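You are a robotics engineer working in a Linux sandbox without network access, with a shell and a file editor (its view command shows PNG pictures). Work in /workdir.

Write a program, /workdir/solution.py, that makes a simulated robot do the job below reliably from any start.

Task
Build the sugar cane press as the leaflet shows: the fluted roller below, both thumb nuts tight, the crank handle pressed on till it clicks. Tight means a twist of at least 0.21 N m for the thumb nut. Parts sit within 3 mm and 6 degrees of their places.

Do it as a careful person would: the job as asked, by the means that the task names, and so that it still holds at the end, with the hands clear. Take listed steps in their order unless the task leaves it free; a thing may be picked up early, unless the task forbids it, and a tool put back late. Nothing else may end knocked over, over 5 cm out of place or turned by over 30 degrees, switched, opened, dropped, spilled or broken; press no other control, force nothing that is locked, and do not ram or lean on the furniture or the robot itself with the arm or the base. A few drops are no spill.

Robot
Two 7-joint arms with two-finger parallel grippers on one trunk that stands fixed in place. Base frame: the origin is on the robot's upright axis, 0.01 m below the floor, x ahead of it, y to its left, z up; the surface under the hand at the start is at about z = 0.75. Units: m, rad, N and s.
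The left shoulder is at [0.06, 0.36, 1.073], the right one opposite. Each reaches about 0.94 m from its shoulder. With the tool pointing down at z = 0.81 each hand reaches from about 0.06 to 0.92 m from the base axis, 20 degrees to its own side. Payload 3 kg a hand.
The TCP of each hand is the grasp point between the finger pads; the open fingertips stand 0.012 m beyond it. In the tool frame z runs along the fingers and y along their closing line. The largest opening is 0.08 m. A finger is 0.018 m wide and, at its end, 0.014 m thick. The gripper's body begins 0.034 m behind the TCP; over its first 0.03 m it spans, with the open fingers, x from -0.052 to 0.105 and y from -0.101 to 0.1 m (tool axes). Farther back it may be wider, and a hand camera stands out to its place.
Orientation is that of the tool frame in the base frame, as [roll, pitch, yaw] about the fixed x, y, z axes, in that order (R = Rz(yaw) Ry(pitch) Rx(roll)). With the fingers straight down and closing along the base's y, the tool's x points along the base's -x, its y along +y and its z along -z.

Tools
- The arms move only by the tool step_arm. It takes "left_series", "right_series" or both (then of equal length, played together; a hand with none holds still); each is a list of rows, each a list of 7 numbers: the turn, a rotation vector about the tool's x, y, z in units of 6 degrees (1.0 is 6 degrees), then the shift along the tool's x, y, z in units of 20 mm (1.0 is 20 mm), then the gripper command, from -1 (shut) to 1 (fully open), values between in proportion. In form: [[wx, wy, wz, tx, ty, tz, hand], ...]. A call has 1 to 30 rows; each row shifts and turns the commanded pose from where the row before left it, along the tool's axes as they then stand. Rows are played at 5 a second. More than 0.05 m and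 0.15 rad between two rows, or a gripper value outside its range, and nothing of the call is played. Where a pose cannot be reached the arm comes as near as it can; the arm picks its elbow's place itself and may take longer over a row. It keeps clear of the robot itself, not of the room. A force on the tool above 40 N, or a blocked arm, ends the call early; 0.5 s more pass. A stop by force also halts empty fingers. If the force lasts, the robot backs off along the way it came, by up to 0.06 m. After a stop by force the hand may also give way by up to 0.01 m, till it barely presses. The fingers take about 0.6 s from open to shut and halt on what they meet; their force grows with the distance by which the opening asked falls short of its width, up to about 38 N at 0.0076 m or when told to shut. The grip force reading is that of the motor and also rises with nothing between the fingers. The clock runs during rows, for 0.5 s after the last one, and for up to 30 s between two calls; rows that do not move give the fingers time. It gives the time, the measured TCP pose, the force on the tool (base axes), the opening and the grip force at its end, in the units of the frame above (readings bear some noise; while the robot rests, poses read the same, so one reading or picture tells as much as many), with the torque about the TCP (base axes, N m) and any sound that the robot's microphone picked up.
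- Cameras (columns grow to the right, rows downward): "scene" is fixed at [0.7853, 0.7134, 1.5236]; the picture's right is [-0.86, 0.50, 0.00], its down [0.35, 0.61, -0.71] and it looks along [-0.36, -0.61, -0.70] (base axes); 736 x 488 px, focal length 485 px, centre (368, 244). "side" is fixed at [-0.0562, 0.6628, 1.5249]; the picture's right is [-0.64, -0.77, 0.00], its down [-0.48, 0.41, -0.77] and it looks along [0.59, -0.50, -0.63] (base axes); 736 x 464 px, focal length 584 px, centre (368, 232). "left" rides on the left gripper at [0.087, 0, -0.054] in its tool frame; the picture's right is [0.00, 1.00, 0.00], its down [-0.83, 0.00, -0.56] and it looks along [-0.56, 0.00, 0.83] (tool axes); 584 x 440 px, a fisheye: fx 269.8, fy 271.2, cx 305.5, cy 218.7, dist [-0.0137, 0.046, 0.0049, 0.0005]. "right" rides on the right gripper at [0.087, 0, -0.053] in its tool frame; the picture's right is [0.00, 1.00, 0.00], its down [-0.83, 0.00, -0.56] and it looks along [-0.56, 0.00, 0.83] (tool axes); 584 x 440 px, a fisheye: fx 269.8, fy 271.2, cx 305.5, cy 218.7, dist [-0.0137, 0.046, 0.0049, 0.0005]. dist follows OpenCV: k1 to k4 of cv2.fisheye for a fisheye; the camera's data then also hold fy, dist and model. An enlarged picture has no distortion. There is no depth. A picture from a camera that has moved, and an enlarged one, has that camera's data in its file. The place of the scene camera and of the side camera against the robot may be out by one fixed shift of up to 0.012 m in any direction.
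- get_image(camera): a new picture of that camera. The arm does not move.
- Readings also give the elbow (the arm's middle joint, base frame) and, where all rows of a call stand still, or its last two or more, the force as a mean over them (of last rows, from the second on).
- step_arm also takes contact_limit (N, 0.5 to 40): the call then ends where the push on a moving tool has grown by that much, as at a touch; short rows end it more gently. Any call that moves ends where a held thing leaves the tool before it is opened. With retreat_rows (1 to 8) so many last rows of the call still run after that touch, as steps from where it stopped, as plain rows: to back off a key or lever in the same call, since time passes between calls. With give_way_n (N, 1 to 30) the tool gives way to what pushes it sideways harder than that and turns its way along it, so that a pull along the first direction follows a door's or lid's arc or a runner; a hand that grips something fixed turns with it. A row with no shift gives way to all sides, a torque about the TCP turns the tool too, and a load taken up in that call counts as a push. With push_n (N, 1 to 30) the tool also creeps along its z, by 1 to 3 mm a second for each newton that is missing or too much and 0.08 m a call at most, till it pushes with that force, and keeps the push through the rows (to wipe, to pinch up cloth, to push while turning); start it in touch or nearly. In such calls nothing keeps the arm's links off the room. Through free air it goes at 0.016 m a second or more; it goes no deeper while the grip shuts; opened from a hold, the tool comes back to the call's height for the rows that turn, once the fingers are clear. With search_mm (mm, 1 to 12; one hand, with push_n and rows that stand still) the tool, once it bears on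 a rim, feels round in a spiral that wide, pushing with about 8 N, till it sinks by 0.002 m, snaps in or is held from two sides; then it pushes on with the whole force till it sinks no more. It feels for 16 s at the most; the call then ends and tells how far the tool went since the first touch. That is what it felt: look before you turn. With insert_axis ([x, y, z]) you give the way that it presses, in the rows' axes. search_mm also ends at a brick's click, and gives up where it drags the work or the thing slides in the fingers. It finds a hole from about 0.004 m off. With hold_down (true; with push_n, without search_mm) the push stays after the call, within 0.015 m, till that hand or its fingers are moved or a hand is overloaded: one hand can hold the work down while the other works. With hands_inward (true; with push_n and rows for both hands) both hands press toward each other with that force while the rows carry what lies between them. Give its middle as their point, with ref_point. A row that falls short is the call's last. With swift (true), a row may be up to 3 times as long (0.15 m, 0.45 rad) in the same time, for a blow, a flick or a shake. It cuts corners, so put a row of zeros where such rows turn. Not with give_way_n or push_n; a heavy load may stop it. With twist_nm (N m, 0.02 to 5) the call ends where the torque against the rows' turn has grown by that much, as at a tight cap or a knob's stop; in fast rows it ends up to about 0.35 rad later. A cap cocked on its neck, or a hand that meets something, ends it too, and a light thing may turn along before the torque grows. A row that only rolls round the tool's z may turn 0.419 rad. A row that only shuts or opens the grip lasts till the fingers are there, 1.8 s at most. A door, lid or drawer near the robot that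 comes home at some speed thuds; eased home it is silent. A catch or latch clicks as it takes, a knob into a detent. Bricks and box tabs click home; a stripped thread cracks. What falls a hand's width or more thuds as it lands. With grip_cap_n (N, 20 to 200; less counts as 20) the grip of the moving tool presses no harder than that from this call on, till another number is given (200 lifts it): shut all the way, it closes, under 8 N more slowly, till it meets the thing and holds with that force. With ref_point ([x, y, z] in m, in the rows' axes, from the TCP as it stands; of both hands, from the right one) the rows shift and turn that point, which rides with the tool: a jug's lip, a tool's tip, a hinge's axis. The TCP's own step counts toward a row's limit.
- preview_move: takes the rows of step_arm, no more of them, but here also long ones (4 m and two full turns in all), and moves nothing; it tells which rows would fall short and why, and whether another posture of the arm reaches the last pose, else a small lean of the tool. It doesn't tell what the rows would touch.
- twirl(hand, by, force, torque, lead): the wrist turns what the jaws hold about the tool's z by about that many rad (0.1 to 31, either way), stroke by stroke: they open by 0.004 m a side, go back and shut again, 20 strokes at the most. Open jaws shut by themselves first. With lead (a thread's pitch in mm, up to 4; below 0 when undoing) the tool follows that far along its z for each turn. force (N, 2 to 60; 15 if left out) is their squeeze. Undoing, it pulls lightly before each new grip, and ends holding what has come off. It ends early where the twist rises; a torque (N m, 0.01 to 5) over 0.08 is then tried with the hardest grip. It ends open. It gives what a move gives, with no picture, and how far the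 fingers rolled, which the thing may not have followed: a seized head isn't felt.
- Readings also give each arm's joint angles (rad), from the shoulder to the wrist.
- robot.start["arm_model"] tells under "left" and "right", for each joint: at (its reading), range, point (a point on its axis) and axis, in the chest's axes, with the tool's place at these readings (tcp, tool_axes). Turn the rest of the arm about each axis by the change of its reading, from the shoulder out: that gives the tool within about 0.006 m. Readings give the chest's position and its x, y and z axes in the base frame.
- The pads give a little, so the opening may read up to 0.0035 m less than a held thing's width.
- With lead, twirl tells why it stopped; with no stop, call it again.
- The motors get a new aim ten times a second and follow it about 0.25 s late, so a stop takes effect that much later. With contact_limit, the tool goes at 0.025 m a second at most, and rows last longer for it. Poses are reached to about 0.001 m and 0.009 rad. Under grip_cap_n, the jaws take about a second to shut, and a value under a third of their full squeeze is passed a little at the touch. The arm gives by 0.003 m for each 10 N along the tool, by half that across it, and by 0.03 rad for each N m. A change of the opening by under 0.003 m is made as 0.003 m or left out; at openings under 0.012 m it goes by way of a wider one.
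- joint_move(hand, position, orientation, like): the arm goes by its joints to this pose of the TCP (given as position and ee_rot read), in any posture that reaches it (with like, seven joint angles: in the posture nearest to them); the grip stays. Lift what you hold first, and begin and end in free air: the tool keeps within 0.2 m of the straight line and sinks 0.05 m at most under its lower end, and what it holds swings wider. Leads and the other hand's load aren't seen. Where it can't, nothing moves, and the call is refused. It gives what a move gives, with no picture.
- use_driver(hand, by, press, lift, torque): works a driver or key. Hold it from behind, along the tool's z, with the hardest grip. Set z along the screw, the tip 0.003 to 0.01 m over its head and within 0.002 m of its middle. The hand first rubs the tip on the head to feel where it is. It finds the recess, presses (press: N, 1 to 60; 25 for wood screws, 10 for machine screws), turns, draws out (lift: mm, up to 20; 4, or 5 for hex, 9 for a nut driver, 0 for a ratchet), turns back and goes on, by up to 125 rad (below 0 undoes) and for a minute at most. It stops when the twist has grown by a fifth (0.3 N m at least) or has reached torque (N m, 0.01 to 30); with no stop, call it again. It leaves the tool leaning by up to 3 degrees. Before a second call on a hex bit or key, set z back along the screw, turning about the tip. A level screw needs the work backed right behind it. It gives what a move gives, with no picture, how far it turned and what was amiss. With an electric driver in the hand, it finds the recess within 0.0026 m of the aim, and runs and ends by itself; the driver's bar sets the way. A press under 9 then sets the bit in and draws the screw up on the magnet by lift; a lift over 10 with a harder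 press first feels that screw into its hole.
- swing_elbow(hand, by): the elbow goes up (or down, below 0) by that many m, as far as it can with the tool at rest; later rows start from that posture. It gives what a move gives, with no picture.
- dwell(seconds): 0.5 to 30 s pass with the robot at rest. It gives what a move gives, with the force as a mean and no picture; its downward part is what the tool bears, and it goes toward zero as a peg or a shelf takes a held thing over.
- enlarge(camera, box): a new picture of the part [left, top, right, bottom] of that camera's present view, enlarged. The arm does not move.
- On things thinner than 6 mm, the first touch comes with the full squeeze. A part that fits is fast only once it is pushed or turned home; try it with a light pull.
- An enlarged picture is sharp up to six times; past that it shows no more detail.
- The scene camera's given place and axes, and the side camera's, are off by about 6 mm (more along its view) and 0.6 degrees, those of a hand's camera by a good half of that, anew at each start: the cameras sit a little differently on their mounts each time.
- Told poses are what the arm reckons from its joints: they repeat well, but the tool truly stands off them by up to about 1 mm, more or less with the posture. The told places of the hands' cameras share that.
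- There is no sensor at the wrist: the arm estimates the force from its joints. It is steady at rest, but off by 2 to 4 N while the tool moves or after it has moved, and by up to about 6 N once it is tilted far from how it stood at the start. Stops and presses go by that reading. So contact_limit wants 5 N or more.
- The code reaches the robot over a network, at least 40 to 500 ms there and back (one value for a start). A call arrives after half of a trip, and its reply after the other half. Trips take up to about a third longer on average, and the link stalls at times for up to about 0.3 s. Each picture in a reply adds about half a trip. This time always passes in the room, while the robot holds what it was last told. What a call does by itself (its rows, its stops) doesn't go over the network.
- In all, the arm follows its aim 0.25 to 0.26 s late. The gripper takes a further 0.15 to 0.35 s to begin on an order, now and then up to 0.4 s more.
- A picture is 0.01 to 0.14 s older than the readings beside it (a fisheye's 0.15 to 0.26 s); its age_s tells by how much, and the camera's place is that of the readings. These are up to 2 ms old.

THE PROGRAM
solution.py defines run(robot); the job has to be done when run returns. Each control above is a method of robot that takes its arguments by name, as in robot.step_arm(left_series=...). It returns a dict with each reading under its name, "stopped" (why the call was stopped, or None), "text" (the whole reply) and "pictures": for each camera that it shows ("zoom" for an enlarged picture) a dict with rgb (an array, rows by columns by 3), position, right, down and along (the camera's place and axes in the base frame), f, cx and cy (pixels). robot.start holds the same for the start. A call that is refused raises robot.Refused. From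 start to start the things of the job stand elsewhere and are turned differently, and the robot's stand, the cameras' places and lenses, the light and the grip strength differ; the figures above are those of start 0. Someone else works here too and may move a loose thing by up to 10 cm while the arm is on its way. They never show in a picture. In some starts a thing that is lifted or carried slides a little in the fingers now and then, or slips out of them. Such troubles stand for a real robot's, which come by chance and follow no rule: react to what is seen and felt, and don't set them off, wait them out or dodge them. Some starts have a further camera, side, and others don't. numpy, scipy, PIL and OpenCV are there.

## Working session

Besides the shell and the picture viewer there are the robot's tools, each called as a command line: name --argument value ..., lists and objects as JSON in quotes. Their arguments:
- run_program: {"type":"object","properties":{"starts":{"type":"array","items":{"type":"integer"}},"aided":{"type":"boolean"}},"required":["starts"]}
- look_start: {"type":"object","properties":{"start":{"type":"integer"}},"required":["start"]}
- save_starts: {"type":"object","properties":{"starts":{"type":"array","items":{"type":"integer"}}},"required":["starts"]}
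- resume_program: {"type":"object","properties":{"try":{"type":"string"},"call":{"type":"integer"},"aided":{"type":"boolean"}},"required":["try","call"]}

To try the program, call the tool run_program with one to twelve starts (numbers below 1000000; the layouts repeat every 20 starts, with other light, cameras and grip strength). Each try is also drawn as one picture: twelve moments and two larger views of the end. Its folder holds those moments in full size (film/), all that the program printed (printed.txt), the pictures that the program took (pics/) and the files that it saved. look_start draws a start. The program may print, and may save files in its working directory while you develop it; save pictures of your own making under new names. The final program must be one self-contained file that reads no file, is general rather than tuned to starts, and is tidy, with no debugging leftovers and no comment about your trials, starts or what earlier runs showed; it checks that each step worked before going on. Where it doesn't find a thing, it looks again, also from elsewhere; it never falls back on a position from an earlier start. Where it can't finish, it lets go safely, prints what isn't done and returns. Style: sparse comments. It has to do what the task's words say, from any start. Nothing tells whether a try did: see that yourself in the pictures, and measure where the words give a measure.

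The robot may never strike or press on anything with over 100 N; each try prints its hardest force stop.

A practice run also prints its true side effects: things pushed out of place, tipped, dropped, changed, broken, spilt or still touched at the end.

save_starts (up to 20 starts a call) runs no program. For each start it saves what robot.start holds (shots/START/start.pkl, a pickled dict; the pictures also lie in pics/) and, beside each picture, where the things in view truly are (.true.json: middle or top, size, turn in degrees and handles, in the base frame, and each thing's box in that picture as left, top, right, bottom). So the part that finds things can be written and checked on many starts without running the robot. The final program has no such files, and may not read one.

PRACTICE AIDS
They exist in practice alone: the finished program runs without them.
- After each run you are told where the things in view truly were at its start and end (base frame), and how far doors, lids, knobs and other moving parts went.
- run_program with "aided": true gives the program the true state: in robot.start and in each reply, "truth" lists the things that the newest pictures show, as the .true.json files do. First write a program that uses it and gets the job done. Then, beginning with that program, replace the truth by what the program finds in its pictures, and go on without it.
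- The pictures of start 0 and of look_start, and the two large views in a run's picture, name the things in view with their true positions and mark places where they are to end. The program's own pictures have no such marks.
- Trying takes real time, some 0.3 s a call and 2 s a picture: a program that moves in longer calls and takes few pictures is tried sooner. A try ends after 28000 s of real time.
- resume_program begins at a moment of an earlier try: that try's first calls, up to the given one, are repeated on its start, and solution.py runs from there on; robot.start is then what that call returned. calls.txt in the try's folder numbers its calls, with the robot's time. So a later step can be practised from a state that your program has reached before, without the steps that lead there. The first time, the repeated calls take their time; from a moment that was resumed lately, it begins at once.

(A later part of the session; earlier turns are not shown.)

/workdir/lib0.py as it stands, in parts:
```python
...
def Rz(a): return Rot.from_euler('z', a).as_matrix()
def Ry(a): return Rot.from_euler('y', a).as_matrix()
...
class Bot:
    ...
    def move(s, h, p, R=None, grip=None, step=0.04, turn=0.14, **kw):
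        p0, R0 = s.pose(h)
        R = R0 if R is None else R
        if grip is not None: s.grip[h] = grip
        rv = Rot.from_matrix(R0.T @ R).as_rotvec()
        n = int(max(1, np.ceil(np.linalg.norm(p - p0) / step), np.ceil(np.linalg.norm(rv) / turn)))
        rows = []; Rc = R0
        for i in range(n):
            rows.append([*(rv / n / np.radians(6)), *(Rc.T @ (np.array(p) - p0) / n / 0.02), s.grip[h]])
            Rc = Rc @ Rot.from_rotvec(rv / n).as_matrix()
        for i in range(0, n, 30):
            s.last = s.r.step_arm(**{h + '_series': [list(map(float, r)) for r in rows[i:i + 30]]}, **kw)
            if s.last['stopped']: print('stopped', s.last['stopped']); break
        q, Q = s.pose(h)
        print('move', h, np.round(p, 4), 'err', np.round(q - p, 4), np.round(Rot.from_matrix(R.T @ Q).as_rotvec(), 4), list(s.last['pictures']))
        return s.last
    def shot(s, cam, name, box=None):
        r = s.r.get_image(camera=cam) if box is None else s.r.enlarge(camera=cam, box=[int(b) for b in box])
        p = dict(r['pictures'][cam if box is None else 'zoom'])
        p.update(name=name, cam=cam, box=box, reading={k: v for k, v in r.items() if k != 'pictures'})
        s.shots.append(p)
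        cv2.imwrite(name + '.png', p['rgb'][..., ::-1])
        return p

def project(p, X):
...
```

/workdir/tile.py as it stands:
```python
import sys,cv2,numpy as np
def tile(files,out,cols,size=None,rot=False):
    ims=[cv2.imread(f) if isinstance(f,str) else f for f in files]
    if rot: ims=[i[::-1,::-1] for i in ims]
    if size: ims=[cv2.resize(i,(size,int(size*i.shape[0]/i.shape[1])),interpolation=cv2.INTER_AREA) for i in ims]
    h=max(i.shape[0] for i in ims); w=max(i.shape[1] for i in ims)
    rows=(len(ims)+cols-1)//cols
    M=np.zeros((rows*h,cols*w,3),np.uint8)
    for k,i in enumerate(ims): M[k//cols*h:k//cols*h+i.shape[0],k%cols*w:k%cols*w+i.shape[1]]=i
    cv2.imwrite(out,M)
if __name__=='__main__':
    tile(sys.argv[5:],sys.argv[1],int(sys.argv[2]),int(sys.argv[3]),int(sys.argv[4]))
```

```bash
mkdir -p /workdir/src; cd /workdir; cat > src/a_geom.py <<'E'
"""Builds the sugar cane press in the leaflet's order, guided by edge models of its parts."""
import itertools

import cv2
import numpy as np
from scipy.spatial.transform import Rotation

MM = 0.001
DEG = np.pi / 180
HANDS = ("left", "right")


# ---------------------------------------------------------------- poses

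def spin(vector):
    return Rotation.from_rotvec(vector).as_matrix()


def spin_of(matrix):
    return Rotation.from_matrix(matrix).as_rotvec()


def pose(position=(0, 0, 0), turn=np.eye(3)):
    T = np.eye(4)
    T[:3, :3], T[:3, 3] = turn, position
    return T


def shift(x=0.0, y=0.0, z=0.0):
    return pose((x, y, z))


def rx(angle):
    return pose(turn=spin((angle, 0, 0)))


def ry(angle):
    return pose(turn=spin((0, angle, 0)))


def rz(angle):
    return pose(turn=spin((0, 0, angle)))


def inv(T):
    return pose(-T[:3, :3].T @ T[:3, 3], T[:3, :3].T)


def carry(T, points):
    return np.asarray(points) @ T[:3, :3].T + T[:3, 3]


def nudged(T, step):
    """T shifted by step[:3] and turned by step[3:] about its own origin, both in the outer axes."""
    return pose(T[:3, 3] + step[:3], spin(step[3:]) @ T[:3, :3])


def offset(A, B):
    """The nudge that takes A to B."""
    return np.r_[B[:3, 3] - A[:3, 3], spin_of(B[:3, :3] @ A[:3, :3].T)]


def apart(A, B):
    step = offset(A, B)
    return np.linalg.norm(step[:3]), np.linalg.norm(step[3:])


def heading(T):
    return np.arctan2(T[1, 0], T[0, 0])


def unit(v):
    return v / np.maximum(np.linalg.norm(v, axis=-1, keepdims=True), 1e-12)


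def dot(a, b):
    return np.einsum("...i,...i->...", a, b)


DOWN = ry(np.pi)


# ---------------------------------------------------------------- solid models

class Prism:
    """Outlines (mm; holes run clockwise) drawn out along one axis."""

    def __init__(self, loops, lo, hi, axis=2, bevel=0.0):
        self.loops = [np.asarray(loop, float) * MM for loop in loops]
        self.lo, self.hi = sorted((lo * MM, hi * MM))
        self.bevel = bevel * MM
        self.order = [(axis + 1) % 3, (axis + 2) % 3, axis]
        self.corner = np.vstack(self.loops)
        self.side = np.vstack([np.roll(loop, -1, 0) - loop for loop in self.loops])
        self.least, self.most = self.corner.min(0), self.corner.max(0)

    def edges(self, spacing):
        """Rows of point, tangent, the two faces' normals, smoothness and bevel."""
        rows, up, back = [], np.array([0, 0, 1.0]), np.argsort(self.order)

        def add(a, b, at, n1, n2, smooth):
            for t in at:
                vectors = (a + t * (b - a), unit(b - a), n1, n2)
                rows.append(np.r_[np.concatenate([v[back] for v in vectors]), smooth, self.bevel * (not smooth)])

        def spread(length):
            n = max(1, round(length / spacing))
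            return (np.arange(n) + 0.5) / n

        for loop in self.loops:
            sides = np.roll(loop, -1, 0) - loop
            normals = unit(np.c_[sides[:, 1], -sides[:, 0], 0 * sides[:, 0]])
            for i, (a, side, normal) in enumerate(zip(loop, sides, normals)):
                length = np.linalg.norm(side)
                smooth = normal @ normals[i - 1] > 0.9
                if not smooth or i % max(1, round(spacing / length)) == 0:
                    for z, cap in ((self.lo, -up), (self.hi, up)):
                        add(np.r_[a, z], np.r_[a + side, z], spread(length), normal, cap, False)
                if sides[i - 1] @ normal[:2] > 0:
                    add(np.r_[a, self.lo], np.r_[a, self.hi], spread(self.hi - self.lo), normal, normals[i - 1], smooth)
        return np.array(rows)

    def crossings(self, start, way):
        gap = self.corner - start[:, None]
        det = way[:, None, 0] * self.side[:, 1] - way[:, None, 1] * self.side[:, 0] + 1e-20
        t = (gap[..., 0] * self.side[:, 1] - gap[..., 1] * self.side[:, 0]) / det
        s = (gap[..., 0] * way[:, None, 1] - gap[..., 1] * way[:, None, 0]) / det
        return ((t > 0) & (t < 1) & (s >= 0) & (s < 1)).sum(1)

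    def encloses(self, flat):
        return self.crossings(flat, np.tile([1.0, 0.37], (len(flat), 1))) % 2 == 1

    def blocks(self, a, b):
        """Whether each segment from a to b passes through the solid."""
        way = (b - a)[:, self.order]
        a = a[:, self.order]
        ends = (np.array([[self.lo], [self.hi]]) - a[:, 2]) / (way[:, 2] + 1e-15)
        t0, t1 = np.maximum(ends.min(0), 0), np.minimum(ends.max(0), 1)
        p, q = a[:, :2] + t0[:, None] * way[:, :2], a[:, :2] + t1[:, None] * way[:, :2]
        hit = (t0 < t1) & (np.maximum(p, q) > self.least).all(1) & (np.minimum(p, q) < self.most).all(1)
        if hit.any():
            hit[hit] = (self.crossings(p[hit], (q - p)[hit]) > 0) | self.encloses(p[hit])
        return hit

    def distance(self, points, reach):
        """The least distance of the points from the solid (below 0 inside), or reach if that is less."""
        p = points[:, self.order]
        along = np.maximum(self.lo - p[:, 2], p[:, 2] - self.hi)
        near = (along < reach) & (np.maximum(self.least - p[:, :2], p[:, :2] - self.most).max(1) < reach)
        if not near.any():
            return reach
        flat, along = p[near, :2], along[near]
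        gap = flat[:, None] - self.corner
        t = np.clip(dot(gap, self.side) / dot(self.side, self.side), 0, 1)
        across = np.linalg.norm(gap - t[..., None] * self.side, axis=2).min(1) * (1 - 2 * self.encloses(flat))
        outside = np.hypot(np.maximum(along, 0), np.maximum(across, 0))
        return min(reach, (outside + np.minimum(np.maximum(along, across), 0)).min())


def arc(u, v, radius, start=0.0, end=352.5, step=7.5):
    angles = np.linspace(start, end, round(abs(end - start) / step) + 1) * DEG
    return list(zip(u + radius * np.cos(angles), v + radius * np.sin(angles)))


def rect(u0, u1, v0, v1):
    (u0, u1), (v0, v1) = sorted((u0, u1)), sorted((v0, v1))
    return [(u0, v0), (u1, v0), (u1, v1), (u0, v1)]


def rounded(u, v, radius):
    corners = ((1, 1), (-1, 1), (-1, -1), (1, -1))
    return [p for k, (a, b) in enumerate(corners)
            for p in arc(a * (u - radius), b * (v - radius), radius, 90 * k, 90 * k + 90, 15)]


def box(x0, x1, y0, y1, z0, z1, bevel=0.0):
    return Prism([rect(x0, x1, y0, y1)], z0, z1, bevel=bevel)


def disc(x, y, radius, z0, z1, bevel=0.0):
    return Prism([arc(x, y, radius)], z0, z1, bevel=bevel)


def shaft(radius, y0, y1, x=0.0, bevel=0.0):
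    return Prism([arc(0, x, radius)], y0, y1, axis=1, bevel=bevel)


class Model:
    """A union of prisms, with points along its edges."""

    def __init__(self, solids, spacing=2.03):
        self.solids = solids
        rows = []
        for solid in solids:
            edges = solid.edges(spacing * MM)
            point, n1, n2 = edges[:, :3], edges[:, 6:9], edges[:, 9:12]
            buried = np.zeros(len(edges), bool)
            for probe in (point + (n1 - 0.5 * n2) * 0.2 * MM, point + (n2 - 0.5 * n1) * 0.2 * MM):
                for other in solids:
                    if other is not solid:
                        buried |= other.blocks(probe, probe + 1e-7)
            rows.append(edges[~buried])
        rows = np.vstack(rows)
        self.point, self.tangent, self.n1, self.n2 = (rows[:, k:k + 3] for k in (0, 3, 6, 9))
        self.smooth, self.bevel = rows[:, 12] > 0, rows[:, 13:]
        self.middle = (self.point.min(0) + self.point.max(0)) / 2
        self.radius = np.linalg.norm(self.point - self.middle, axis=1).max()

    def hides(self, points, eye):
        hidden = np.zeros(len(points), bool)
        for solid in self.solids:
            hidden[~hidden] = solid.blocks(points[~hidden], eye[None])
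        return hidden

    def outline(self, eye):
        """Index, place and is-a-silhouette of the edge points that can be seen from eye."""
        sight = unit(eye - self.point)
        f1, f2 = dot(self.n1, sight), dot(self.n2, sight)
        rim = (f1 > 0) != (f2 > 0)
        index = np.flatnonzero(rim | (~self.smooth & (np.minimum(f1, f2) > 0.06)))
        both = self.n1[index] + self.n2[index]
        free = ~self.hides(self.point[index] + both * 0.05 * MM, eye)
        index, both = index[free], both[free]
        out = unit(np.cross(self.tangent[index], sight[index]))
        out = np.where(rim[index, None], out * np.sign(dot(out, both))[:, None], unit(both))
        return index, self.point[index] + self.bevel[index] * (out - both), rim[index]

    def distance(self, points, reach):
        points = points[np.linalg.norm(points - self.middle, axis=1) < self.radius + max(reach, 0)]
        for solid in self.solids if len(points) else ():
            reach = solid.distance(points, reach)
        return reach


E
cat > measure.py <<'E'
import pickle,sys,json,os
exec(open('src/a_geom.py').read())
from tile import tile
np.set_printoptions(precision=2,suppress=True,linewidth=170)
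class View:
    def __init__(s,p):
        s.rgb=p['rgb'];s.f,s.cx,s.cy=p['f'],p['cx'],p['cy'];s.hand=p['cam'];s.name=p['name']
        U,_,V=np.linalg.svd(np.c_[p['right'],p['down'],p['along']]);s.told=pose(p['position'],U@V)
        s.lab=cv2.GaussianBlur(cv2.cvtColor(s.rgb.astype(np.float32)/255,cv2.COLOR_RGB2Lab),(0,0),0.7)
        s.d=np.zeros(6)
    @property
    def T(s): return nudged(s.told@pose(EYE[s.hand][:3],spin(EYE[s.hand][3:])),s.d)
    def proj(s,X):
        c=carry(inv(s.T),X);return c[:,:2]/c[:,2:]*s.f+[s.cx-0.5,s.cy-0.5]
EYE={h:np.zeros(6) for h in HANDS}
def S2(): return itertools.product((1,-1),(1,-1))
def frame(p):
    s=[box(-p.bx,p.bx,-p.by,p.by,0,p.bz,p.bb)]
    for a,b in S2():
        s+=[disc(a*p.sx,b*p.sy,p.sr,p.bz,p.sz),box(a*p.px0,a*p.px1,b*(p.py-p.pw),b*(p.py+p.pw),p.bz,p.pz,p.pb)]
        s+=[box(p.gx+a*p.gs,p.gx+a*p.gw,b*p.gy0,b*p.gy1,p.bz,p.gz,p.gb)]
    for a in (1,-1):
        s+=[disc(a*p.tx,a*p.py,p.tr,p.pz,p.tz,1.0),box(a*p.rx0,a*p.rx1,-p.ry,p.ry,p.bz,p.rz,0.5)]
        s+=[Prism([[(p.bz,-p.ex),(p.ez,-p.ex)]+arc(p.ez,0,p.er,270,90,15)+[(p.ez,p.ex),(p.bz,p.ex)]],a*(p.py-p.ew),a*(p.py+p.ew),axis=1)]
        s+=[box(p.gx-p.gs,p.gx+p.gs,a*p.gy2,a*p.gy1,p.bz,p.gz2),box(p.gx-p.gs,p.gx+p.gs,a*p.gy0,a*p.gy2,p.bz,p.gz3)]
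    return s
def block(p,top):
    o=[(-p.c,0)]+arc(0,0,p.r,180,0,15)+[(p.c,0),(p.c,p.h)]+(arc(0,p.h,p.r,360,180,15) if top else [])+[(-p.c,p.h)]
    return [Prism([o],-p.w,p.w,axis=0)]+[box(a*p.s,a*p.w,b*p.c,b*p.l,0,p.h,p.b) for a,b in S2()]
def roller(p,long):
    s=[shaft(p.R,-p.L,p.L,bevel=p.b),shaft(p.cr,-p.cl,p.cl,bevel=1),shaft(p.r,-(p.l2 if long else p.l),p.l,bevel=0.5)]
    return s+([shaft(p.r3,-p.l3,-p.l2,bevel=1)] if long else [])
def rrest(p): return [box(-p.x,p.x,-p.y,p.y,0,p.z,0.5)]+[box(a*p.c+b*p.i,a*p.c+b*p.o,-p.y,p.y,p.z,p.h,0.5) for a,b in S2()]
def P(x,y,z,yaw): return shift(x,y,z)@rz(yaw*DEG)
DEF=dict(
frame=(frame,dict(bx=77,by=93,bz=6,bb=1.5,sx=66.2,sy=81.5,sr=4.3,sz=7,px0=14,px1=26,py=64,pw=5,pz=154.3,pb=0.7,gx=-45.7,gs=3.2,gw=6,gy0=44,gy1=57,gz=99,gb=0.4,tx=20,tr=3,tz=178,rx0=66,rx1=70,ry=29,rz=11,ex=18,ez=78,er=6.7,ew=11,gy2=53,gz2=94,gz3=55),P(.5127,.0074,.75,4.22),'frame_'),
tall=(lambda p:block(p,1),dict(c=12.5,r=7,h=53,w=11,s=6,l=19,b=0.7),P(.438,.405,.75,157),'tall_'),
short=(lambda p:block(p,0),dict(c=12.5,r=7,h=23.5,w=11,s=6,l=19,b=0.7),P(.528,.49,.75,61),'short_'),
bridge=(lambda p:[Prism([rect(-p.x,p.x,-p.y,p.y),arc(p.hx,p.hy,p.r)[::-1],arc(-p.hx,-p.hy,p.r)[::-1]],0,p.z),box(-p.w,p.w,-p.l,p.l,p.z,p.h,p.b)],dict(x=28,y=80,hx=20,hy=64,r=3.8,z=8,w=6,l=28,h=26,b=2),P(.559,.25,.75,81),'bridge_'),
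pan=(lambda p:[Prism([rounded(p.x,p.y,p.r),rounded(p.x-p.t,p.y-p.t,p.r-p.t)[::-1]],p.h-2,p.h),Prism([rounded(p.x2,p.y2,p.r)],0,2)],dict(x=65,y=41,r=8,t=1.2,h=28,x2=64,y2=40),P(.348,.279,.75,94),'pan_'),
plate=(lambda p:[Prism([rect(-p.y,p.y,6,p.h),arc(p.hy,p.hz,p.r)[::-1],arc(-p.hy,p.hz,p.r)[::-1]],-p.t,p.t,axis=0),box(-p.bx,p.bx,-p.by,p.by,0,6,0.5)]+[box(a*p.i,a*p.o,-p.by,p.by,6,p.bz,1) for a in (1,-1)],dict(y=52,h=106,hy=20,hz=56,r=13.5,t=2.5,bx=25,by=45,i=3,o=11,bz=24),P(.539,.38,.75,-15),'plate_'),
nut=(lambda p:[disc(0,0,p.R,p.z,p.h,p.b),disc(0,0,p.r,0,p.z)],dict(R=13.7,z=7,h=20,b=1,r=9),P(.428,-.368,.75,0),'nut_'),
crank=(lambda p:[shaft(p.R,-p.L,0,bevel=1),box(0,p.ax,-p.a1,-p.a0,-p.az,p.az,0.8),shaft(p.r,-p.h1,-p.h0,x=p.hx,bevel=p.hb)],dict(R=12,L=27,ax=58,a0=21,a1=26.5,az=7,r=11,h0=27.5,h1=70,hx=51,hb=3),P(.415,-.225,.762,25)@shift(-.025,.035),'crank_'),
fluted=(lambda p:roller(p,1),dict(R=23.3,L=39,b=1,cr=9.5,cl=51,r=6,l=76,l2=97,l3=111,r3=4.2),P(.557,-.274,.781,6)@shift(0,.0175),('roll_','shaft_')),
smooth=(lambda p:roller(p,0),dict(R=23.5,L=39,b=1,cr=9.5,cl=51,r=6,l=76),P(.639,-.247,.781,6),'roll_'),
)
class NS:
    def __init__(s,k,v): s.__dict__.update(zip(k,v))
def search(v,uv,n,R):
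    s=np.arange(-R-1,R+1.01,0.5);t=np.c_[-n[:,1],n[:,0]]
    prof=0
    for k in(-1.5,0,1.5):
        g=(uv[:,None]+s[None,:,None]*n[:,None]+k*t[:,None]).astype(np.float32)
        prof=prof+cv2.remap(v.lab,g[...,0],g[...,1],cv2.INTER_CUBIC)/3
    G=np.linalg.norm(prof[:,2:]-prof[:,:-2],axis=2);s=s[1:-1]
    pk=(G[:,1:-1]>G[:,:-2])&(G[:,1:-1]>=G[:,2:])
    sc=pk*G[:,1:-1]*np.exp(-0.5*(s[1:-1]/(R*0.6))**2);j=sc.argmax(1)+1;i=np.arange(len(j))
    a,b,c=G[i,j-1],G[i,j],G[i,j+1]
    return s[j]+0.5*np.clip(0.5*(a-c)/(a-2*b+c-1e-9),-1,1),np.clip((b-0.7)/2.5,0,1)*(sc.max(1)>0)
def run(names,shots,radii,eye_sd,freeze=3,view_sd=(4e-4,1e-3)):
    O={n:dict(f=DEF[n][0],k=list(DEF[n][1]),v=np.array(list(DEF[n][1].values()),float)+1e-3*np.random.rand(len(DEF[n][1])),T=DEF[n][2],T0=DEF[n][2]) for n in names}
    for o in O.values(): o['v0']=o['v'].copy()
    V={p['name']:View(p) for p in shots if any(p['name'].startswith(DEF[n][3]) for n in names)}
    col={};N=0
    for k,m in [(h,6) for h in HANDS]+[(n,6+len(O[n]['v'])) for n in O]+[(v,6) for v in V]: col[k]=slice(N,N+m);N+=m
    E0={h:EYE[h].copy() for h in HANDS}
    for it,R in enumerate(radii):
        H=np.zeros((N,N));g=np.zeros(N);ims={n:v.rgb[...,::-1].copy() for n,v in V.items()};res=[]
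        def prior(k,sd,e):
            w=1/np.array(sd)**2;i=np.arange(N)[col[k]];H[i,i]+=w;g[i]+=w*e
        for h in HANDS: prior(h,[eye_sd*3e-3]*3+[eye_sd*6e-3]*3,E0[h]-EYE[h])
        for n,v in V.items(): prior(n,[view_sd[0]]*3+[view_sd[1]]*3,-v.d)
        for n,o in O.items():
            prior(n,[3e-3,3e-3,1e-3,.003,.003,.03]+[1e-3 if it<freeze else 1.0]*len(o['v']),np.r_[offset(o['T'],o['T0']),o['v0']-o['v']])
            sp=2.03 if n in('frame',) else 1.03
            M=Model(o['f'](NS(o['k'],o['v'])),sp)
            Ms=[Model(o['f'](NS(o['k'],o['v']+1e-6*e)),sp) for e in np.eye(len(o['v']))] if it>=freeze else []
            for vn,v in V.items():
                if not vn.startswith(DEF[n][3]): continue
                C=v.T;eye=carry(inv(o['T']),C[:3,3]);idx,pts,rim=M.outline(eye)
                X=carry(o['T'],pts);uv=v.proj(X);ok=(uv>R+3).all(1)&(uv<580-R).all(1);idx,pts,X,uv,rim=idx[ok],pts[ok],X[ok],uv[ok],rim[ok]
                if not len(X): continue
                t=unit(v.proj(X+1e-4*M.tangent[idx]@o['T'][:3,:3].T)-uv);nn=np.c_[-t[:,1],t[:,0]]
                r,w=search(v,uv,nn,R)
                G=np.stack([dot(v.proj(X+1e-6*e)-uv,nn)/1e-6 for e in np.eye(3)],1)
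                J=np.zeros((len(X),N));Gl=G@o['T'][:3,:3]
                bv=(pts-M.point[idx])/np.where(np.abs(M.bevel[idx])>1e-9,M.bevel[idx],1)
                J[:,col[n]]=np.c_[G,np.cross(X-o['T'][:3,3],G),np.array([dot(Gl,m.point[idx]-M.point[idx]+bv*(m.bevel[idx]-M.bevel[idx]))/1e-6 for m in Ms]).T if Ms else np.zeros((len(X),len(o['v'])))]
                J[:,col[vn]]=-np.c_[G,np.cross(X-C[:3,3],G)]
                J[:,col[v.hand]]=-np.c_[G@C[:3,:3],np.cross(X-C[:3,3],G)@C[:3,:3]]
                w=w*np.where(rim,1,0.4)/(1+(r/max(0.5,R/3))**2)**2
                H+=J.T@(J*w[:,None]);g+=J.T@(w*r);res+=list(np.abs(r[w>0.05]))
                for p,ww in zip(uv,w): ims[vn][int(p[1]+.5),int(p[0]+.5)]=(0,255,0) if ww>.15 else (255,255,0)
        d=np.linalg.solve(H,g)
        for h in HANDS: EYE[h]=EYE[h]+d[col[h]]
        for n,v in V.items(): v.d=v.d+d[col[n]]
        for n,o in O.items(): o['T']=nudged(o['T'],d[col[n]][:6]);o['v']=o['v']+d[col[n]][6:]
    print('median res',np.median(res))
    for h in HANDS: print(h,EYE[h]*1000)
    for n,o in O.items(): print(n,o['T'][:3,3]*1000,spin_of(o['T'][:3,:3])/DEG,' '.join(f'{k}={x:.2f}' for k,x in zip(o['k'],o['v'])))
    for n in ims: cv2.imwrite(f'pics/o_{n}.png',ims[n])
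    return O,V
if __name__=='__main__':
    shots=pickle.load(open('runs/004_start0/shots.pkl','rb'))
    if sys.argv[1]=='frame':
        O,V=run(['frame'],shots,[12,10,8,6,5,4,4,3,3,2,2,2],1,4)
        for n,v in V.items(): print(n,v.d*1000)
        pickle.dump(EYE,open('eye0.pkl','wb'))
    else:
        EYE.update(pickle.load(open('eye0.pkl','rb')))
        run(sys.argv[1:],shots,[14,12,10,10,8,6,5,4,3,3,2,2],0.01)
E
time python3 measure.py frame;  python3 tile.py pics/a.png 3 584 1 pics/o_frame_r[023].png pics/o_frame_l[123].png
```

```text
median res 0.2203487753868103
left [-2.78  4.6  -1.18 12.96 10.75  0.69]
right [-0.73 -2.81  0.37 -4.13 -3.19  0.9 ]
frame [513.27   6.72 750.67] [ 0.03 -0.03  4.34] bx=78.47 by=93.32 bz=5.08 bb=0.78 sx=66.06 sy=80.83 sr=4.43 sz=8.05 px0=13.02 px1=26.43 py=63.97 pw=4.95 pz=153.74 pb=1.21 gx=-45.76 gs=3.47 gw=6.82 gy0=44.40 gy1=57.99 gz=97.13 gb=0.24 tx=19.67 tr=2.97 tz=177.19 rx0=66.24 rx1=70.57 ry=28.93 rz=9.40 ex=18.80 ez=77.25 er=7.21 ew=10.83 gy2=53.16 gz2=93.42 gz3=54.37
frame_r0 [-0.68 -0.03 -0.2   0.28  1.42  0.22]
frame_r1 [-1.07 -0.08 -0.14 -0.48 -1.62  0.21]
frame_r2 [-0.51  0.28  0.12 -0.55  1.4  -0.77]
frame_r3 [-0.26  0.9   0.55  1.23  0.44 -0.43]
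frame_r4 [-0.25  0.82  0.18  1.12  1.01  0.38]
frame_r5 [ 0.07  0.2  -0.4   0.77  1.21  0.07]
frame_r6 [-0.55  0.03  0.1  -0.01  2.94 -0.01]
frame_l0 [ 0.39 -0.24  0.32 -0.63 -0.49  0.09]
frame_l1 [ 0.22 -0.65 -0.09 -0.57 -0.93 -1.95]
frame_l2 [ 0.68 -1.13 -0.96 -0.27  0.24  1.36]
frame_l3 [ 1.24  1.72  0.35  1.81 -3.21 -0.52]
frame_l4 [ 0.61 -0.85  0.39 -1.2  -0.95  2.52]
frame_l5 [ 0.1  -0.97 -0.31 -1.79  0.1  -0.7 ]
real	0m38.637s
user	0m41.671s
sys	0m0.198s
```

View /workdir/pics/a.png

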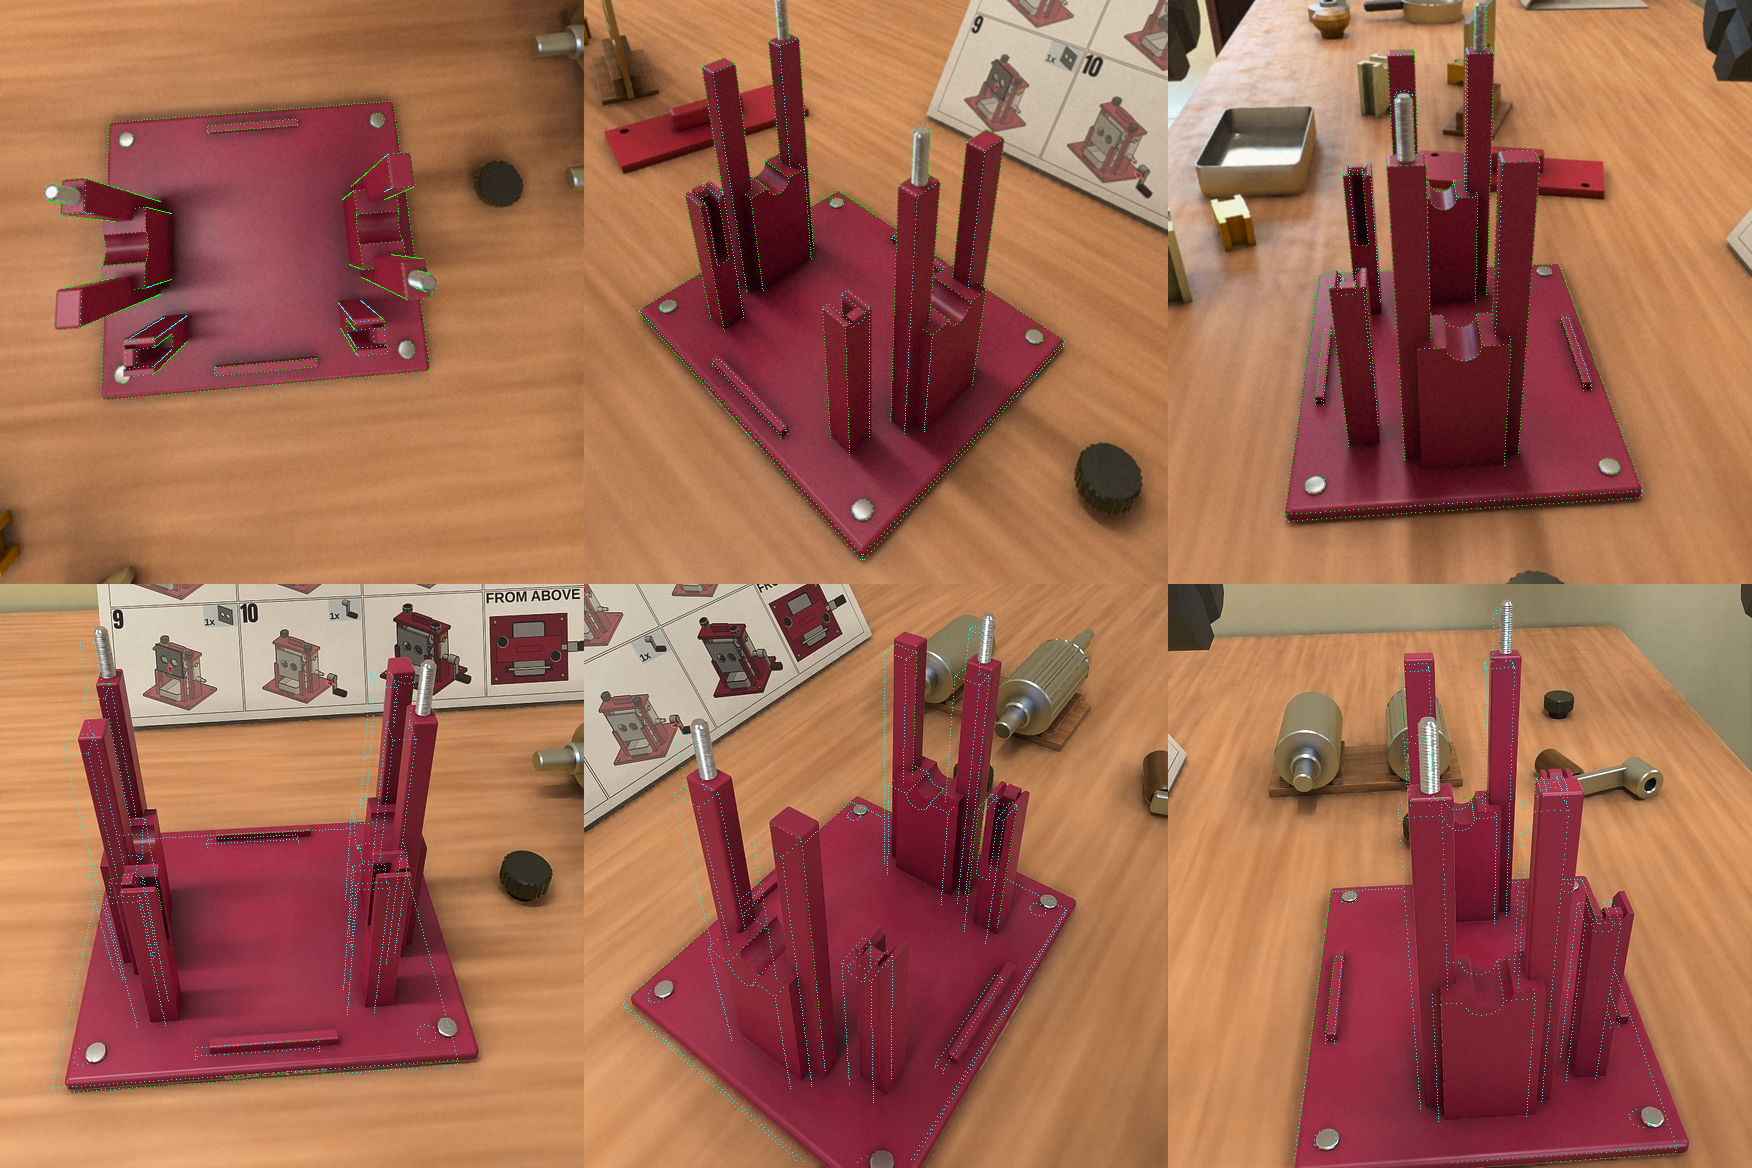

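```bash
cd /workdir; python3 - <<'E'
s=open('measure.py').read()
s=s.replace("def run(names","""def coarse(v,uv,n,R):
    gx=cv2.Sobel(cv2.GaussianBlur(v.lab,(0,0),1.5),-1,1,0)/8;gy=cv2.Sobel(cv2.GaussianBlur(v.lab,(0,0),1.5),-1,0,1)/8
    sh=np.array(list(itertools.product(range(-R,R+1,2),repeat=2)))
    uv,n=uv[::3],n[::3]
    q=np.clip(np.round(uv[None]+sh[:,None]).astype(int),0,583)
    G=np.linalg.norm(gx[q[...,1],q[...,0]]*n[:,:1]+gy[q[...,1],q[...,0]]*n[:,1:],axis=2)
    return sh[(G/(G+3)).mean(1).argmax()]
def run(names""")
s=s.replace("r,w=search(v,uv,nn,R)","sh=coarse(v,uv,nn,36) if it<2 else np.zeros(2);r,w=search(v,uv+sh,nn,R)")
s=s.replace("H+=J.T@(J*w","r=r+nn@sh;H+=J.T@(J*w")
s=s.replace("bx=77,by=93,bz=6,bb=1.5,sx=66.2,sy=81.5,sr=4.3,sz=7,px0=14,px1=26,py=64,pw=5,pz=154.3,pb=0.7,gx=-45.7,gs=3.2,gw=6,gy0=44,gy1=57,gz=99,","bx=78,by=93,bz=7.5,bb=2,sx=66,sy=81,sr=4.4,sz=9,px0=13.2,px1=26.4,py=64,pw=5,pz=154.3,pb=1,gx=-45.7,gs=3.5,gw=6.6,gy0=44.4,gy1=58,gz=98,")
open('measure.py','w').write(s)
E
python3 measure.py frame;  for n in "tall short" "bridge pan plate" "nut crank" "fluted smooth"; do python3 measure.py $n | grep -v -e ^left -e ^right; done; cd pics;  python3 ../tile.py a.png 4 480 1 o_frame_l2.png o_tall_l2.png o_short_l1.png o_bridge_l1.png o_pan_l1.png o_plate_l2.png o_nut_r1.png o_crank_r0.png o_crank_r2.png o_roll_r3.png o_roll_r1.png o_shaft_r2.png
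```

```text
median res 0.156459242105484
left [ 3.95 -3.49  3.05  1.03  6.3   4.56]
right [-1.55 -2.26 -2.26 -4.49 -2.55 -1.6 ]
frame [514.41   5.99 750.3 ] [-0.01 -0.15  4.48] bx=79.06 by=93.98 bz=5.93 bb=1.50 sx=66.54 sy=81.38 sr=4.49 sz=8.37 px0=13.08 px1=26.66 py=64.46 pw=4.92 pz=154.97 pb=1.05 gx=-45.61 gs=3.21 gw=7.27 gy0=44.76 gy1=58.45 gz=97.84 gb=-0.02 tx=19.83 tr=2.96 tz=177.61 rx0=66.08 rx1=70.76 ry=29.51 rz=12.32 ex=18.90 ez=78.12 er=7.28 ew=10.91 gy2=53.51 gz2=94.35 gz3=54.86
frame_r0 [-0.01  0.08 -0.12  0.22 -0.45 -0.01]
frame_r1 [-0.27 -0.18 -0.38 -0.21  0.29 -0.04]
frame_r2 [-0.12 -0.13 -0.   -0.31  0.44 -0.31]
frame_r3 [ 0.11  0.21  0.35  0.58 -0.09 -0.37]
frame_r4 [ 0.04 -0.14  0.48 -0.05  0.22  0.49]
frame_r5 [-0.18 -0.11 -0.29  0.07 -0.09  0.05]
frame_r6 [ 0.13 -0.19 -0.1   0.08  0.29  0.11]
frame_l0 [-0.11 -0.06 -0.14  0.21 -0.39  0.12]
frame_l1 [ 0.26  0.05 -0.22  0.35  0.31 -0.14]
frame_l2 [-0.1   0.13 -0.06  0.27  0.33  0.01]
frame_l3 [ 0.06  0.06  0.39 -0.36  0.57  0.12]
frame_l4 [ 0.02  0.19  0.08 -0.36 -0.02 -0.02]
frame_l5 [ 0.15  0.12 -0.03 -0.01  0.54 -0.22]
median res 0.15962746739387512
tall [438.64 405.41 748.9 ] [ -0.11  -0.04 156.9 ] c=12.41 r=7.30 h=52.46 w=10.91 s=5.70 l=18.82 b=0.85
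short [529.27 490.31 748.54] [-0.06 -0.13 60.55] c=12.43 r=7.31 h=23.40 w=10.93 s=5.63 l=18.83 b=0.88
median res 0.11807455867528915
bridge [559.97 250.33 749.41] [-0.16 -0.1  81.33] x=27.68 y=79.11 hx=19.78 hy=64.31 r=3.81 z=7.78 w=6.79 l=29.29 h=25.94 b=2.54
pan [348.62 278.96 748.61] [ 0.14  0.21 94.17] x=63.97 y=40.22 r=6.79 t=-0.03 h=26.08 x2=62.50 y2=39.34
plate [540.27 380.37 748.94] [  0.    -0.14 -15.35] y=51.49 h=105.26 hy=19.81 hz=55.76 r=13.78 t=2.46 bx=24.76 by=44.52 i=2.75 o=11.96 bz=23.57
median res 0.263076514005661
nut [ 428.56 -367.6   748.48] [ 0.04 -0.05 -0.06] R=13.86 z=6.70 h=20.20 b=2.28 r=8.77
crank [ 378.7  -203.46  760.61] [ 0.11 -0.1  24.63] R=11.93 L=26.11 ax=57.28 a0=19.61 a1=25.55 az=7.78 r=11.55 h0=25.42 h1=68.96 hx=49.63 hb=3.36
median res 0.2950257733464241
fluted [ 556.22 -255.95  779.77] [-0.13  0.02  5.98] R=23.32 L=38.82 b=-0.71 cr=10.27 cl=51.44 r=6.18 l=75.50 l2=95.40 l3=110.24 r3=4.16
smooth [ 639.16 -246.74  780.27] [-0.   -0.    6.36] R=23.82 L=39.26 b=0.76 cr=10.93 cl=51.33 r=6.92 l=74.76
```

View /workdir/pics/a.png

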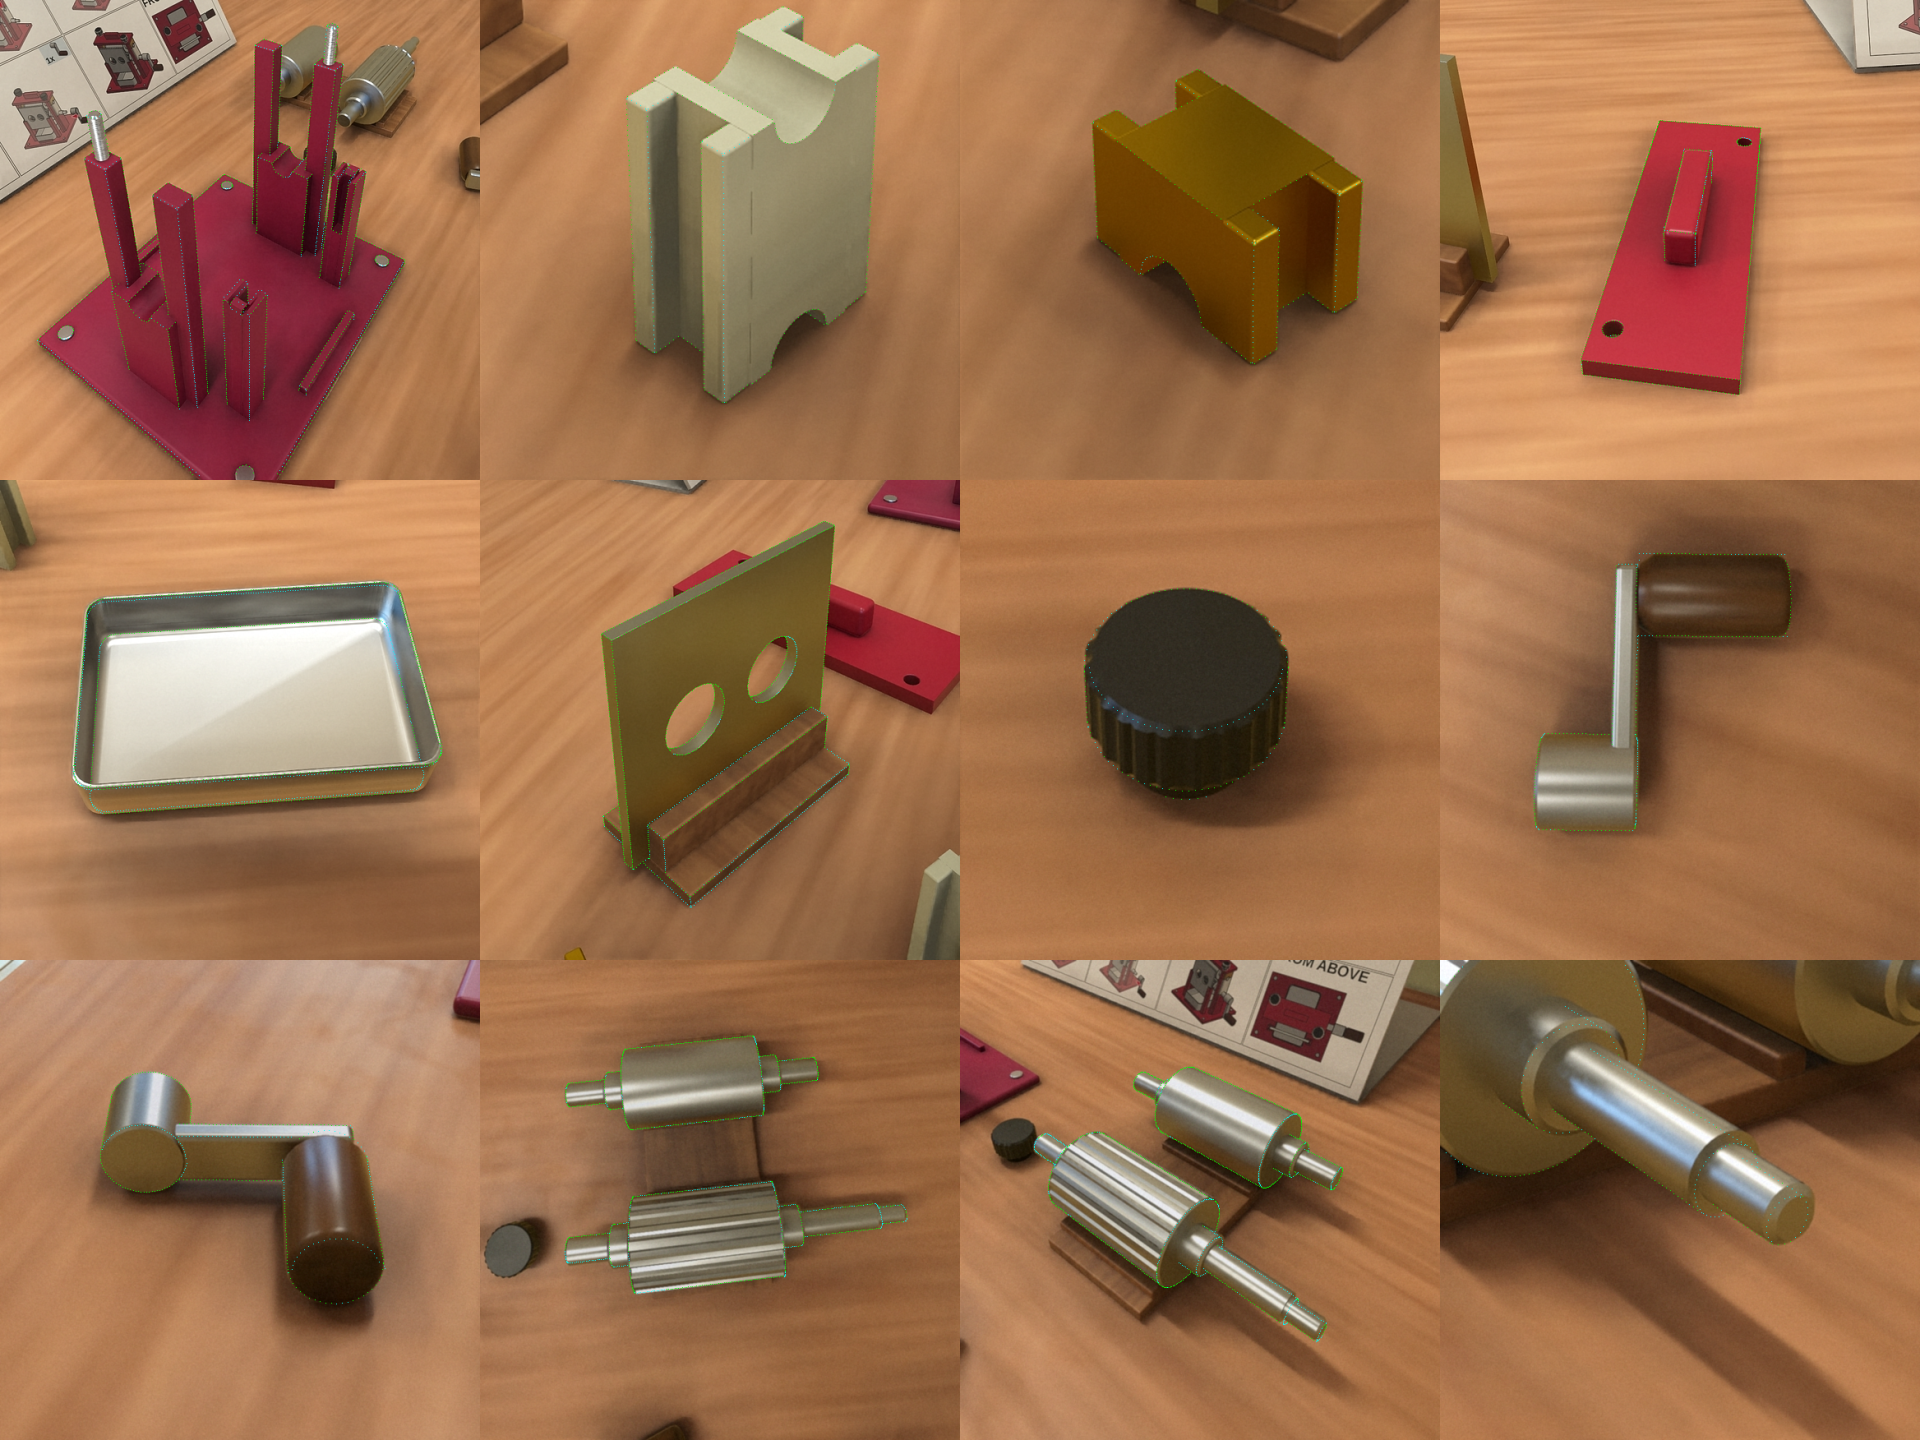

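```bash
cd /workdir; python3 - <<'E'
s=open('measure.py').read()
import re
s=re.sub(r"frame=\(frame,dict\(.*?\),P","frame=(frame,dict(bx=80,by=95,bz=8,bb=2.5,sx=67,sy=82,sr=4.5,sz=9,px0=13,px1=27,py=65,pw=5,pz=156.5,pb=1.5,gx=-46,gs=3.25,gw=7.3,gy0=45,gy1=59,gz=99,gb=0.4,tx=20,tr=3,tz=179.5,rx0=67,rx1=71,ry=30,rz=13,ex=19,ez=79,er=7.35,ew=11,gy2=54,gz2=95.3,gz3=55),P",s)
s=s.replace("[1e-3 if it<freeze else 1.0]*len(o['v'])","[1e-3 if it<freeze or k in('py','sx','sy','bz') else 1.0 for k in o['k']]")
s=s.replace("x=65,y=41,r=8,t=1.2,h=28,x2=64,y2=40","x=65,y=41,r=8,t=1.5,h=28,x2=64,y2=40").replace("p.h-2,p.h)","p.h-0.01,p.h)")
s=s.replace("cr=9.5,cl=51,r=6,","cr=10.5,cl=52,r=6.5,").replace("dict(R=12,L=27,ax=58,a0=21,a1=26.5,az=7,r=11,h0=27.5,h1=70,hx=51,hb=3)","dict(R=12,L=26,ax=58,a0=20,a1=26,az=8,r=12,h0=26.5,h1=70,hx=50,hb=3)")
open('measure.py','w').write(s)
E
python3 measure.py frame | grep -v frame_;  for n in "tall short" "bridge pan plate" "nut crank" "fluted smooth"; do python3 measure.py $n | grep -v -e ^left -e ^right; done
cat lib0.py > solution.py; cat >> solution.py <<'E'
def run(robot):
    np.set_printoptions(precision=2, suppress=True, linewidth=150)
    b = Bot(robot); h = 'right'
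    f = open('log.txt', 'w')
    P = np.array([0.5, -0.15, 1.05])
    def show(t):
        p, R = b.pose(h); print(t, (p - P) * 1000, Rot.from_matrix(R @ DOWN.T).as_rotvec() * 1000, b.last[h + '_wrist_force'], b.last[h + '_width'], b.last[h + '_finger_force'], b.last['time_s'], file=f)
    def rows(rs, **k):
        b.last = robot.step_arm(right_series=rs, **k)
    b.move(h, P, DOWN); show('arrive')
    for i in range(3): b.last = robot.dwell(seconds=0.5); show('dwell')
    for i in range(4): rows([[0,0,0,0,0,0,1]]); show('zero')
    for i in range(6): rows([[0,0,0,0,0.015,0,1]]); show('y+.3')
    for i in range(6): rows([[0,0,0,0,-0.015,0,1]]); show('y-.3')
    for i in range(6): b.move(h, P, DOWN); show('corr')
    for i in range(3):
        rows([[0,0,0,0,0,0.1,1]]*10); show('down20')
        rows([[0,0,0,0,0,-0.1,1]]*10); show('up20')
    for i in range(6): rows([[0,0,0,0,0,0.1,1]]); show('down2')
    for i in range(3): rows([[0,0,0,0,0,0.1,1]]*2, contact_limit=6); show('down4c')
    for i in range(3):
        rows([[0,0,0,1,1,0,1]]*4 + [[0,0,0,-1,-1,0,1]]*4); show('out and back')
    for g in (0.5, 0, -0.5, -1):
        rows([[0,0,0,0,0,0,g]]); show(f'grip {g}')
        b.shot(h, f'fing_{g}', [305-130, 219-90, 305+130, 219+170])
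    print(b.last['text'], file=f)
    print(robot.preview_move(right_series=[[0,0,30,0,0,0,1]]), file=f)
    print(robot.preview_move(right_series=[[0,0,1,0,0,0,1]]), file=f)
    rows([[0,0,0,0,0,0,-0.3]])
    for i, (yaw, pitch) in enumerate([(50, 0), (-40, 0)]):
        sc = robot.start['pictures']['side']
        d = P - sc['position']; az = np.arctan2(d[1], d[0]); el = np.arctan2(-d[2], np.hypot(*d[:2]))
        if i == 0: b.move('left', np.array([0.3, 0.75, 1.0]), DOWN)
        b.move(h, P, Rz(az) @ Ry(el) @ Rz(np.pi / 2 * i) @ DOWN)
        p, R = b.pose(h)
        for j, (back, rad) in enumerate([(0.02, 0.06), (0.1, 0.15)]):
            u = project(sc, p - R[:, 2] * back)[0]; k = sc['f'] * rad / np.linalg.norm(d)
            b.shot('side', f'hand_{i}{j}', [u[0] - k, max(0, u[1] - k), u[0] + k, u[1] + k])
    pickle.dump(b.shots, open('shots.pkl', 'wb')); f.close()
E
sed -i "s/^        print('move'/        0 and print('move'/" solution.py lib0.py
```

```text
median res 0.1532786637544632
left [ 3.99 -2.38 -0.39  0.72  6.21  4.59]
right [-1.55 -1.11 -5.71 -4.72 -2.52 -1.54]
frame [514.34   6.14 749.83] [-0.01 -0.15  4.48] bx=79.80 by=94.82 bz=8.00 bb=3.10 sx=67.00 sy=82.00 sr=4.54 sz=9.51 px0=13.19 px1=26.88 py=65.00 pw=4.96 pz=157.25 pb=1.06 gx=-45.98 gs=3.24 gw=7.33 gy0=45.13 gy1=58.93 gz=99.67 gb=-0.03 tx=19.99 tr=2.99 tz=179.99 rx0=66.62 rx1=71.32 ry=29.80 rz=13.52 ex=19.05 ez=79.80 er=7.34 ew=11.00 gy2=54.00 gz2=96.13 gz3=55.82
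median res 0.1573820859193802
tall [438.67 405.42 749.52] [ -0.11  -0.02 156.9 ] c=12.54 r=7.38 h=53.02 w=11.02 s=5.76 l=19.02 b=0.86
short [529.23 490.33 749.38] [-0.06 -0.15 60.55] c=12.56 r=7.38 h=23.65 w=11.05 s=5.69 l=19.03 b=0.88
median res 0.11722777783870697
bridge [559.92 250.28 750.04] [-0.18 -0.1  81.33] x=27.95 y=79.89 hx=19.97 hy=64.94 r=3.85 z=7.87 w=6.86 l=29.57 h=26.19 b=2.55
pan [348.29 278.95 750.42] [ 0.21  0.37 94.15] x=64.40 y=40.62 r=6.88 t=-0.01 h=26.09 x2=62.95 y2=39.64
plate [540.28 380.83 749.55] [ -0.04  -0.23 -15.37] y=51.93 h=106.41 hy=19.98 hz=56.46 r=13.90 t=2.47 bx=24.75 by=44.92 i=3.00 o=11.94 bz=24.00
median res 0.2643660604953766
nut [ 428.46 -367.43  749.75] [-0.2  -0.05 -0.12] R=13.99 z=5.88 h=21.20 b=3.73 r=8.85
crank [ 378.34 -203.2   761.53] [ 0.09 -0.05 24.7 ] R=12.05 L=26.32 ax=57.75 a0=19.74 a1=25.83 az=7.80 r=11.95 h0=25.73 h1=69.96 hx=49.81 hb=4.50
median res 0.29889263212680817
fluted [ 555.85 -255.64  781.03] [-0.01 -0.05  6.26] R=23.64 L=39.05 b=-0.59 cr=10.92 cl=51.79 r=6.74 l=75.87 l2=95.95 l3=110.73 r3=4.71
smooth [ 639.43 -246.39  781.42] [-0.02  0.    6.3 ] R=24.02 L=39.47 b=0.52 cr=11.03 cl=51.77 r=6.98 l=75.43
```

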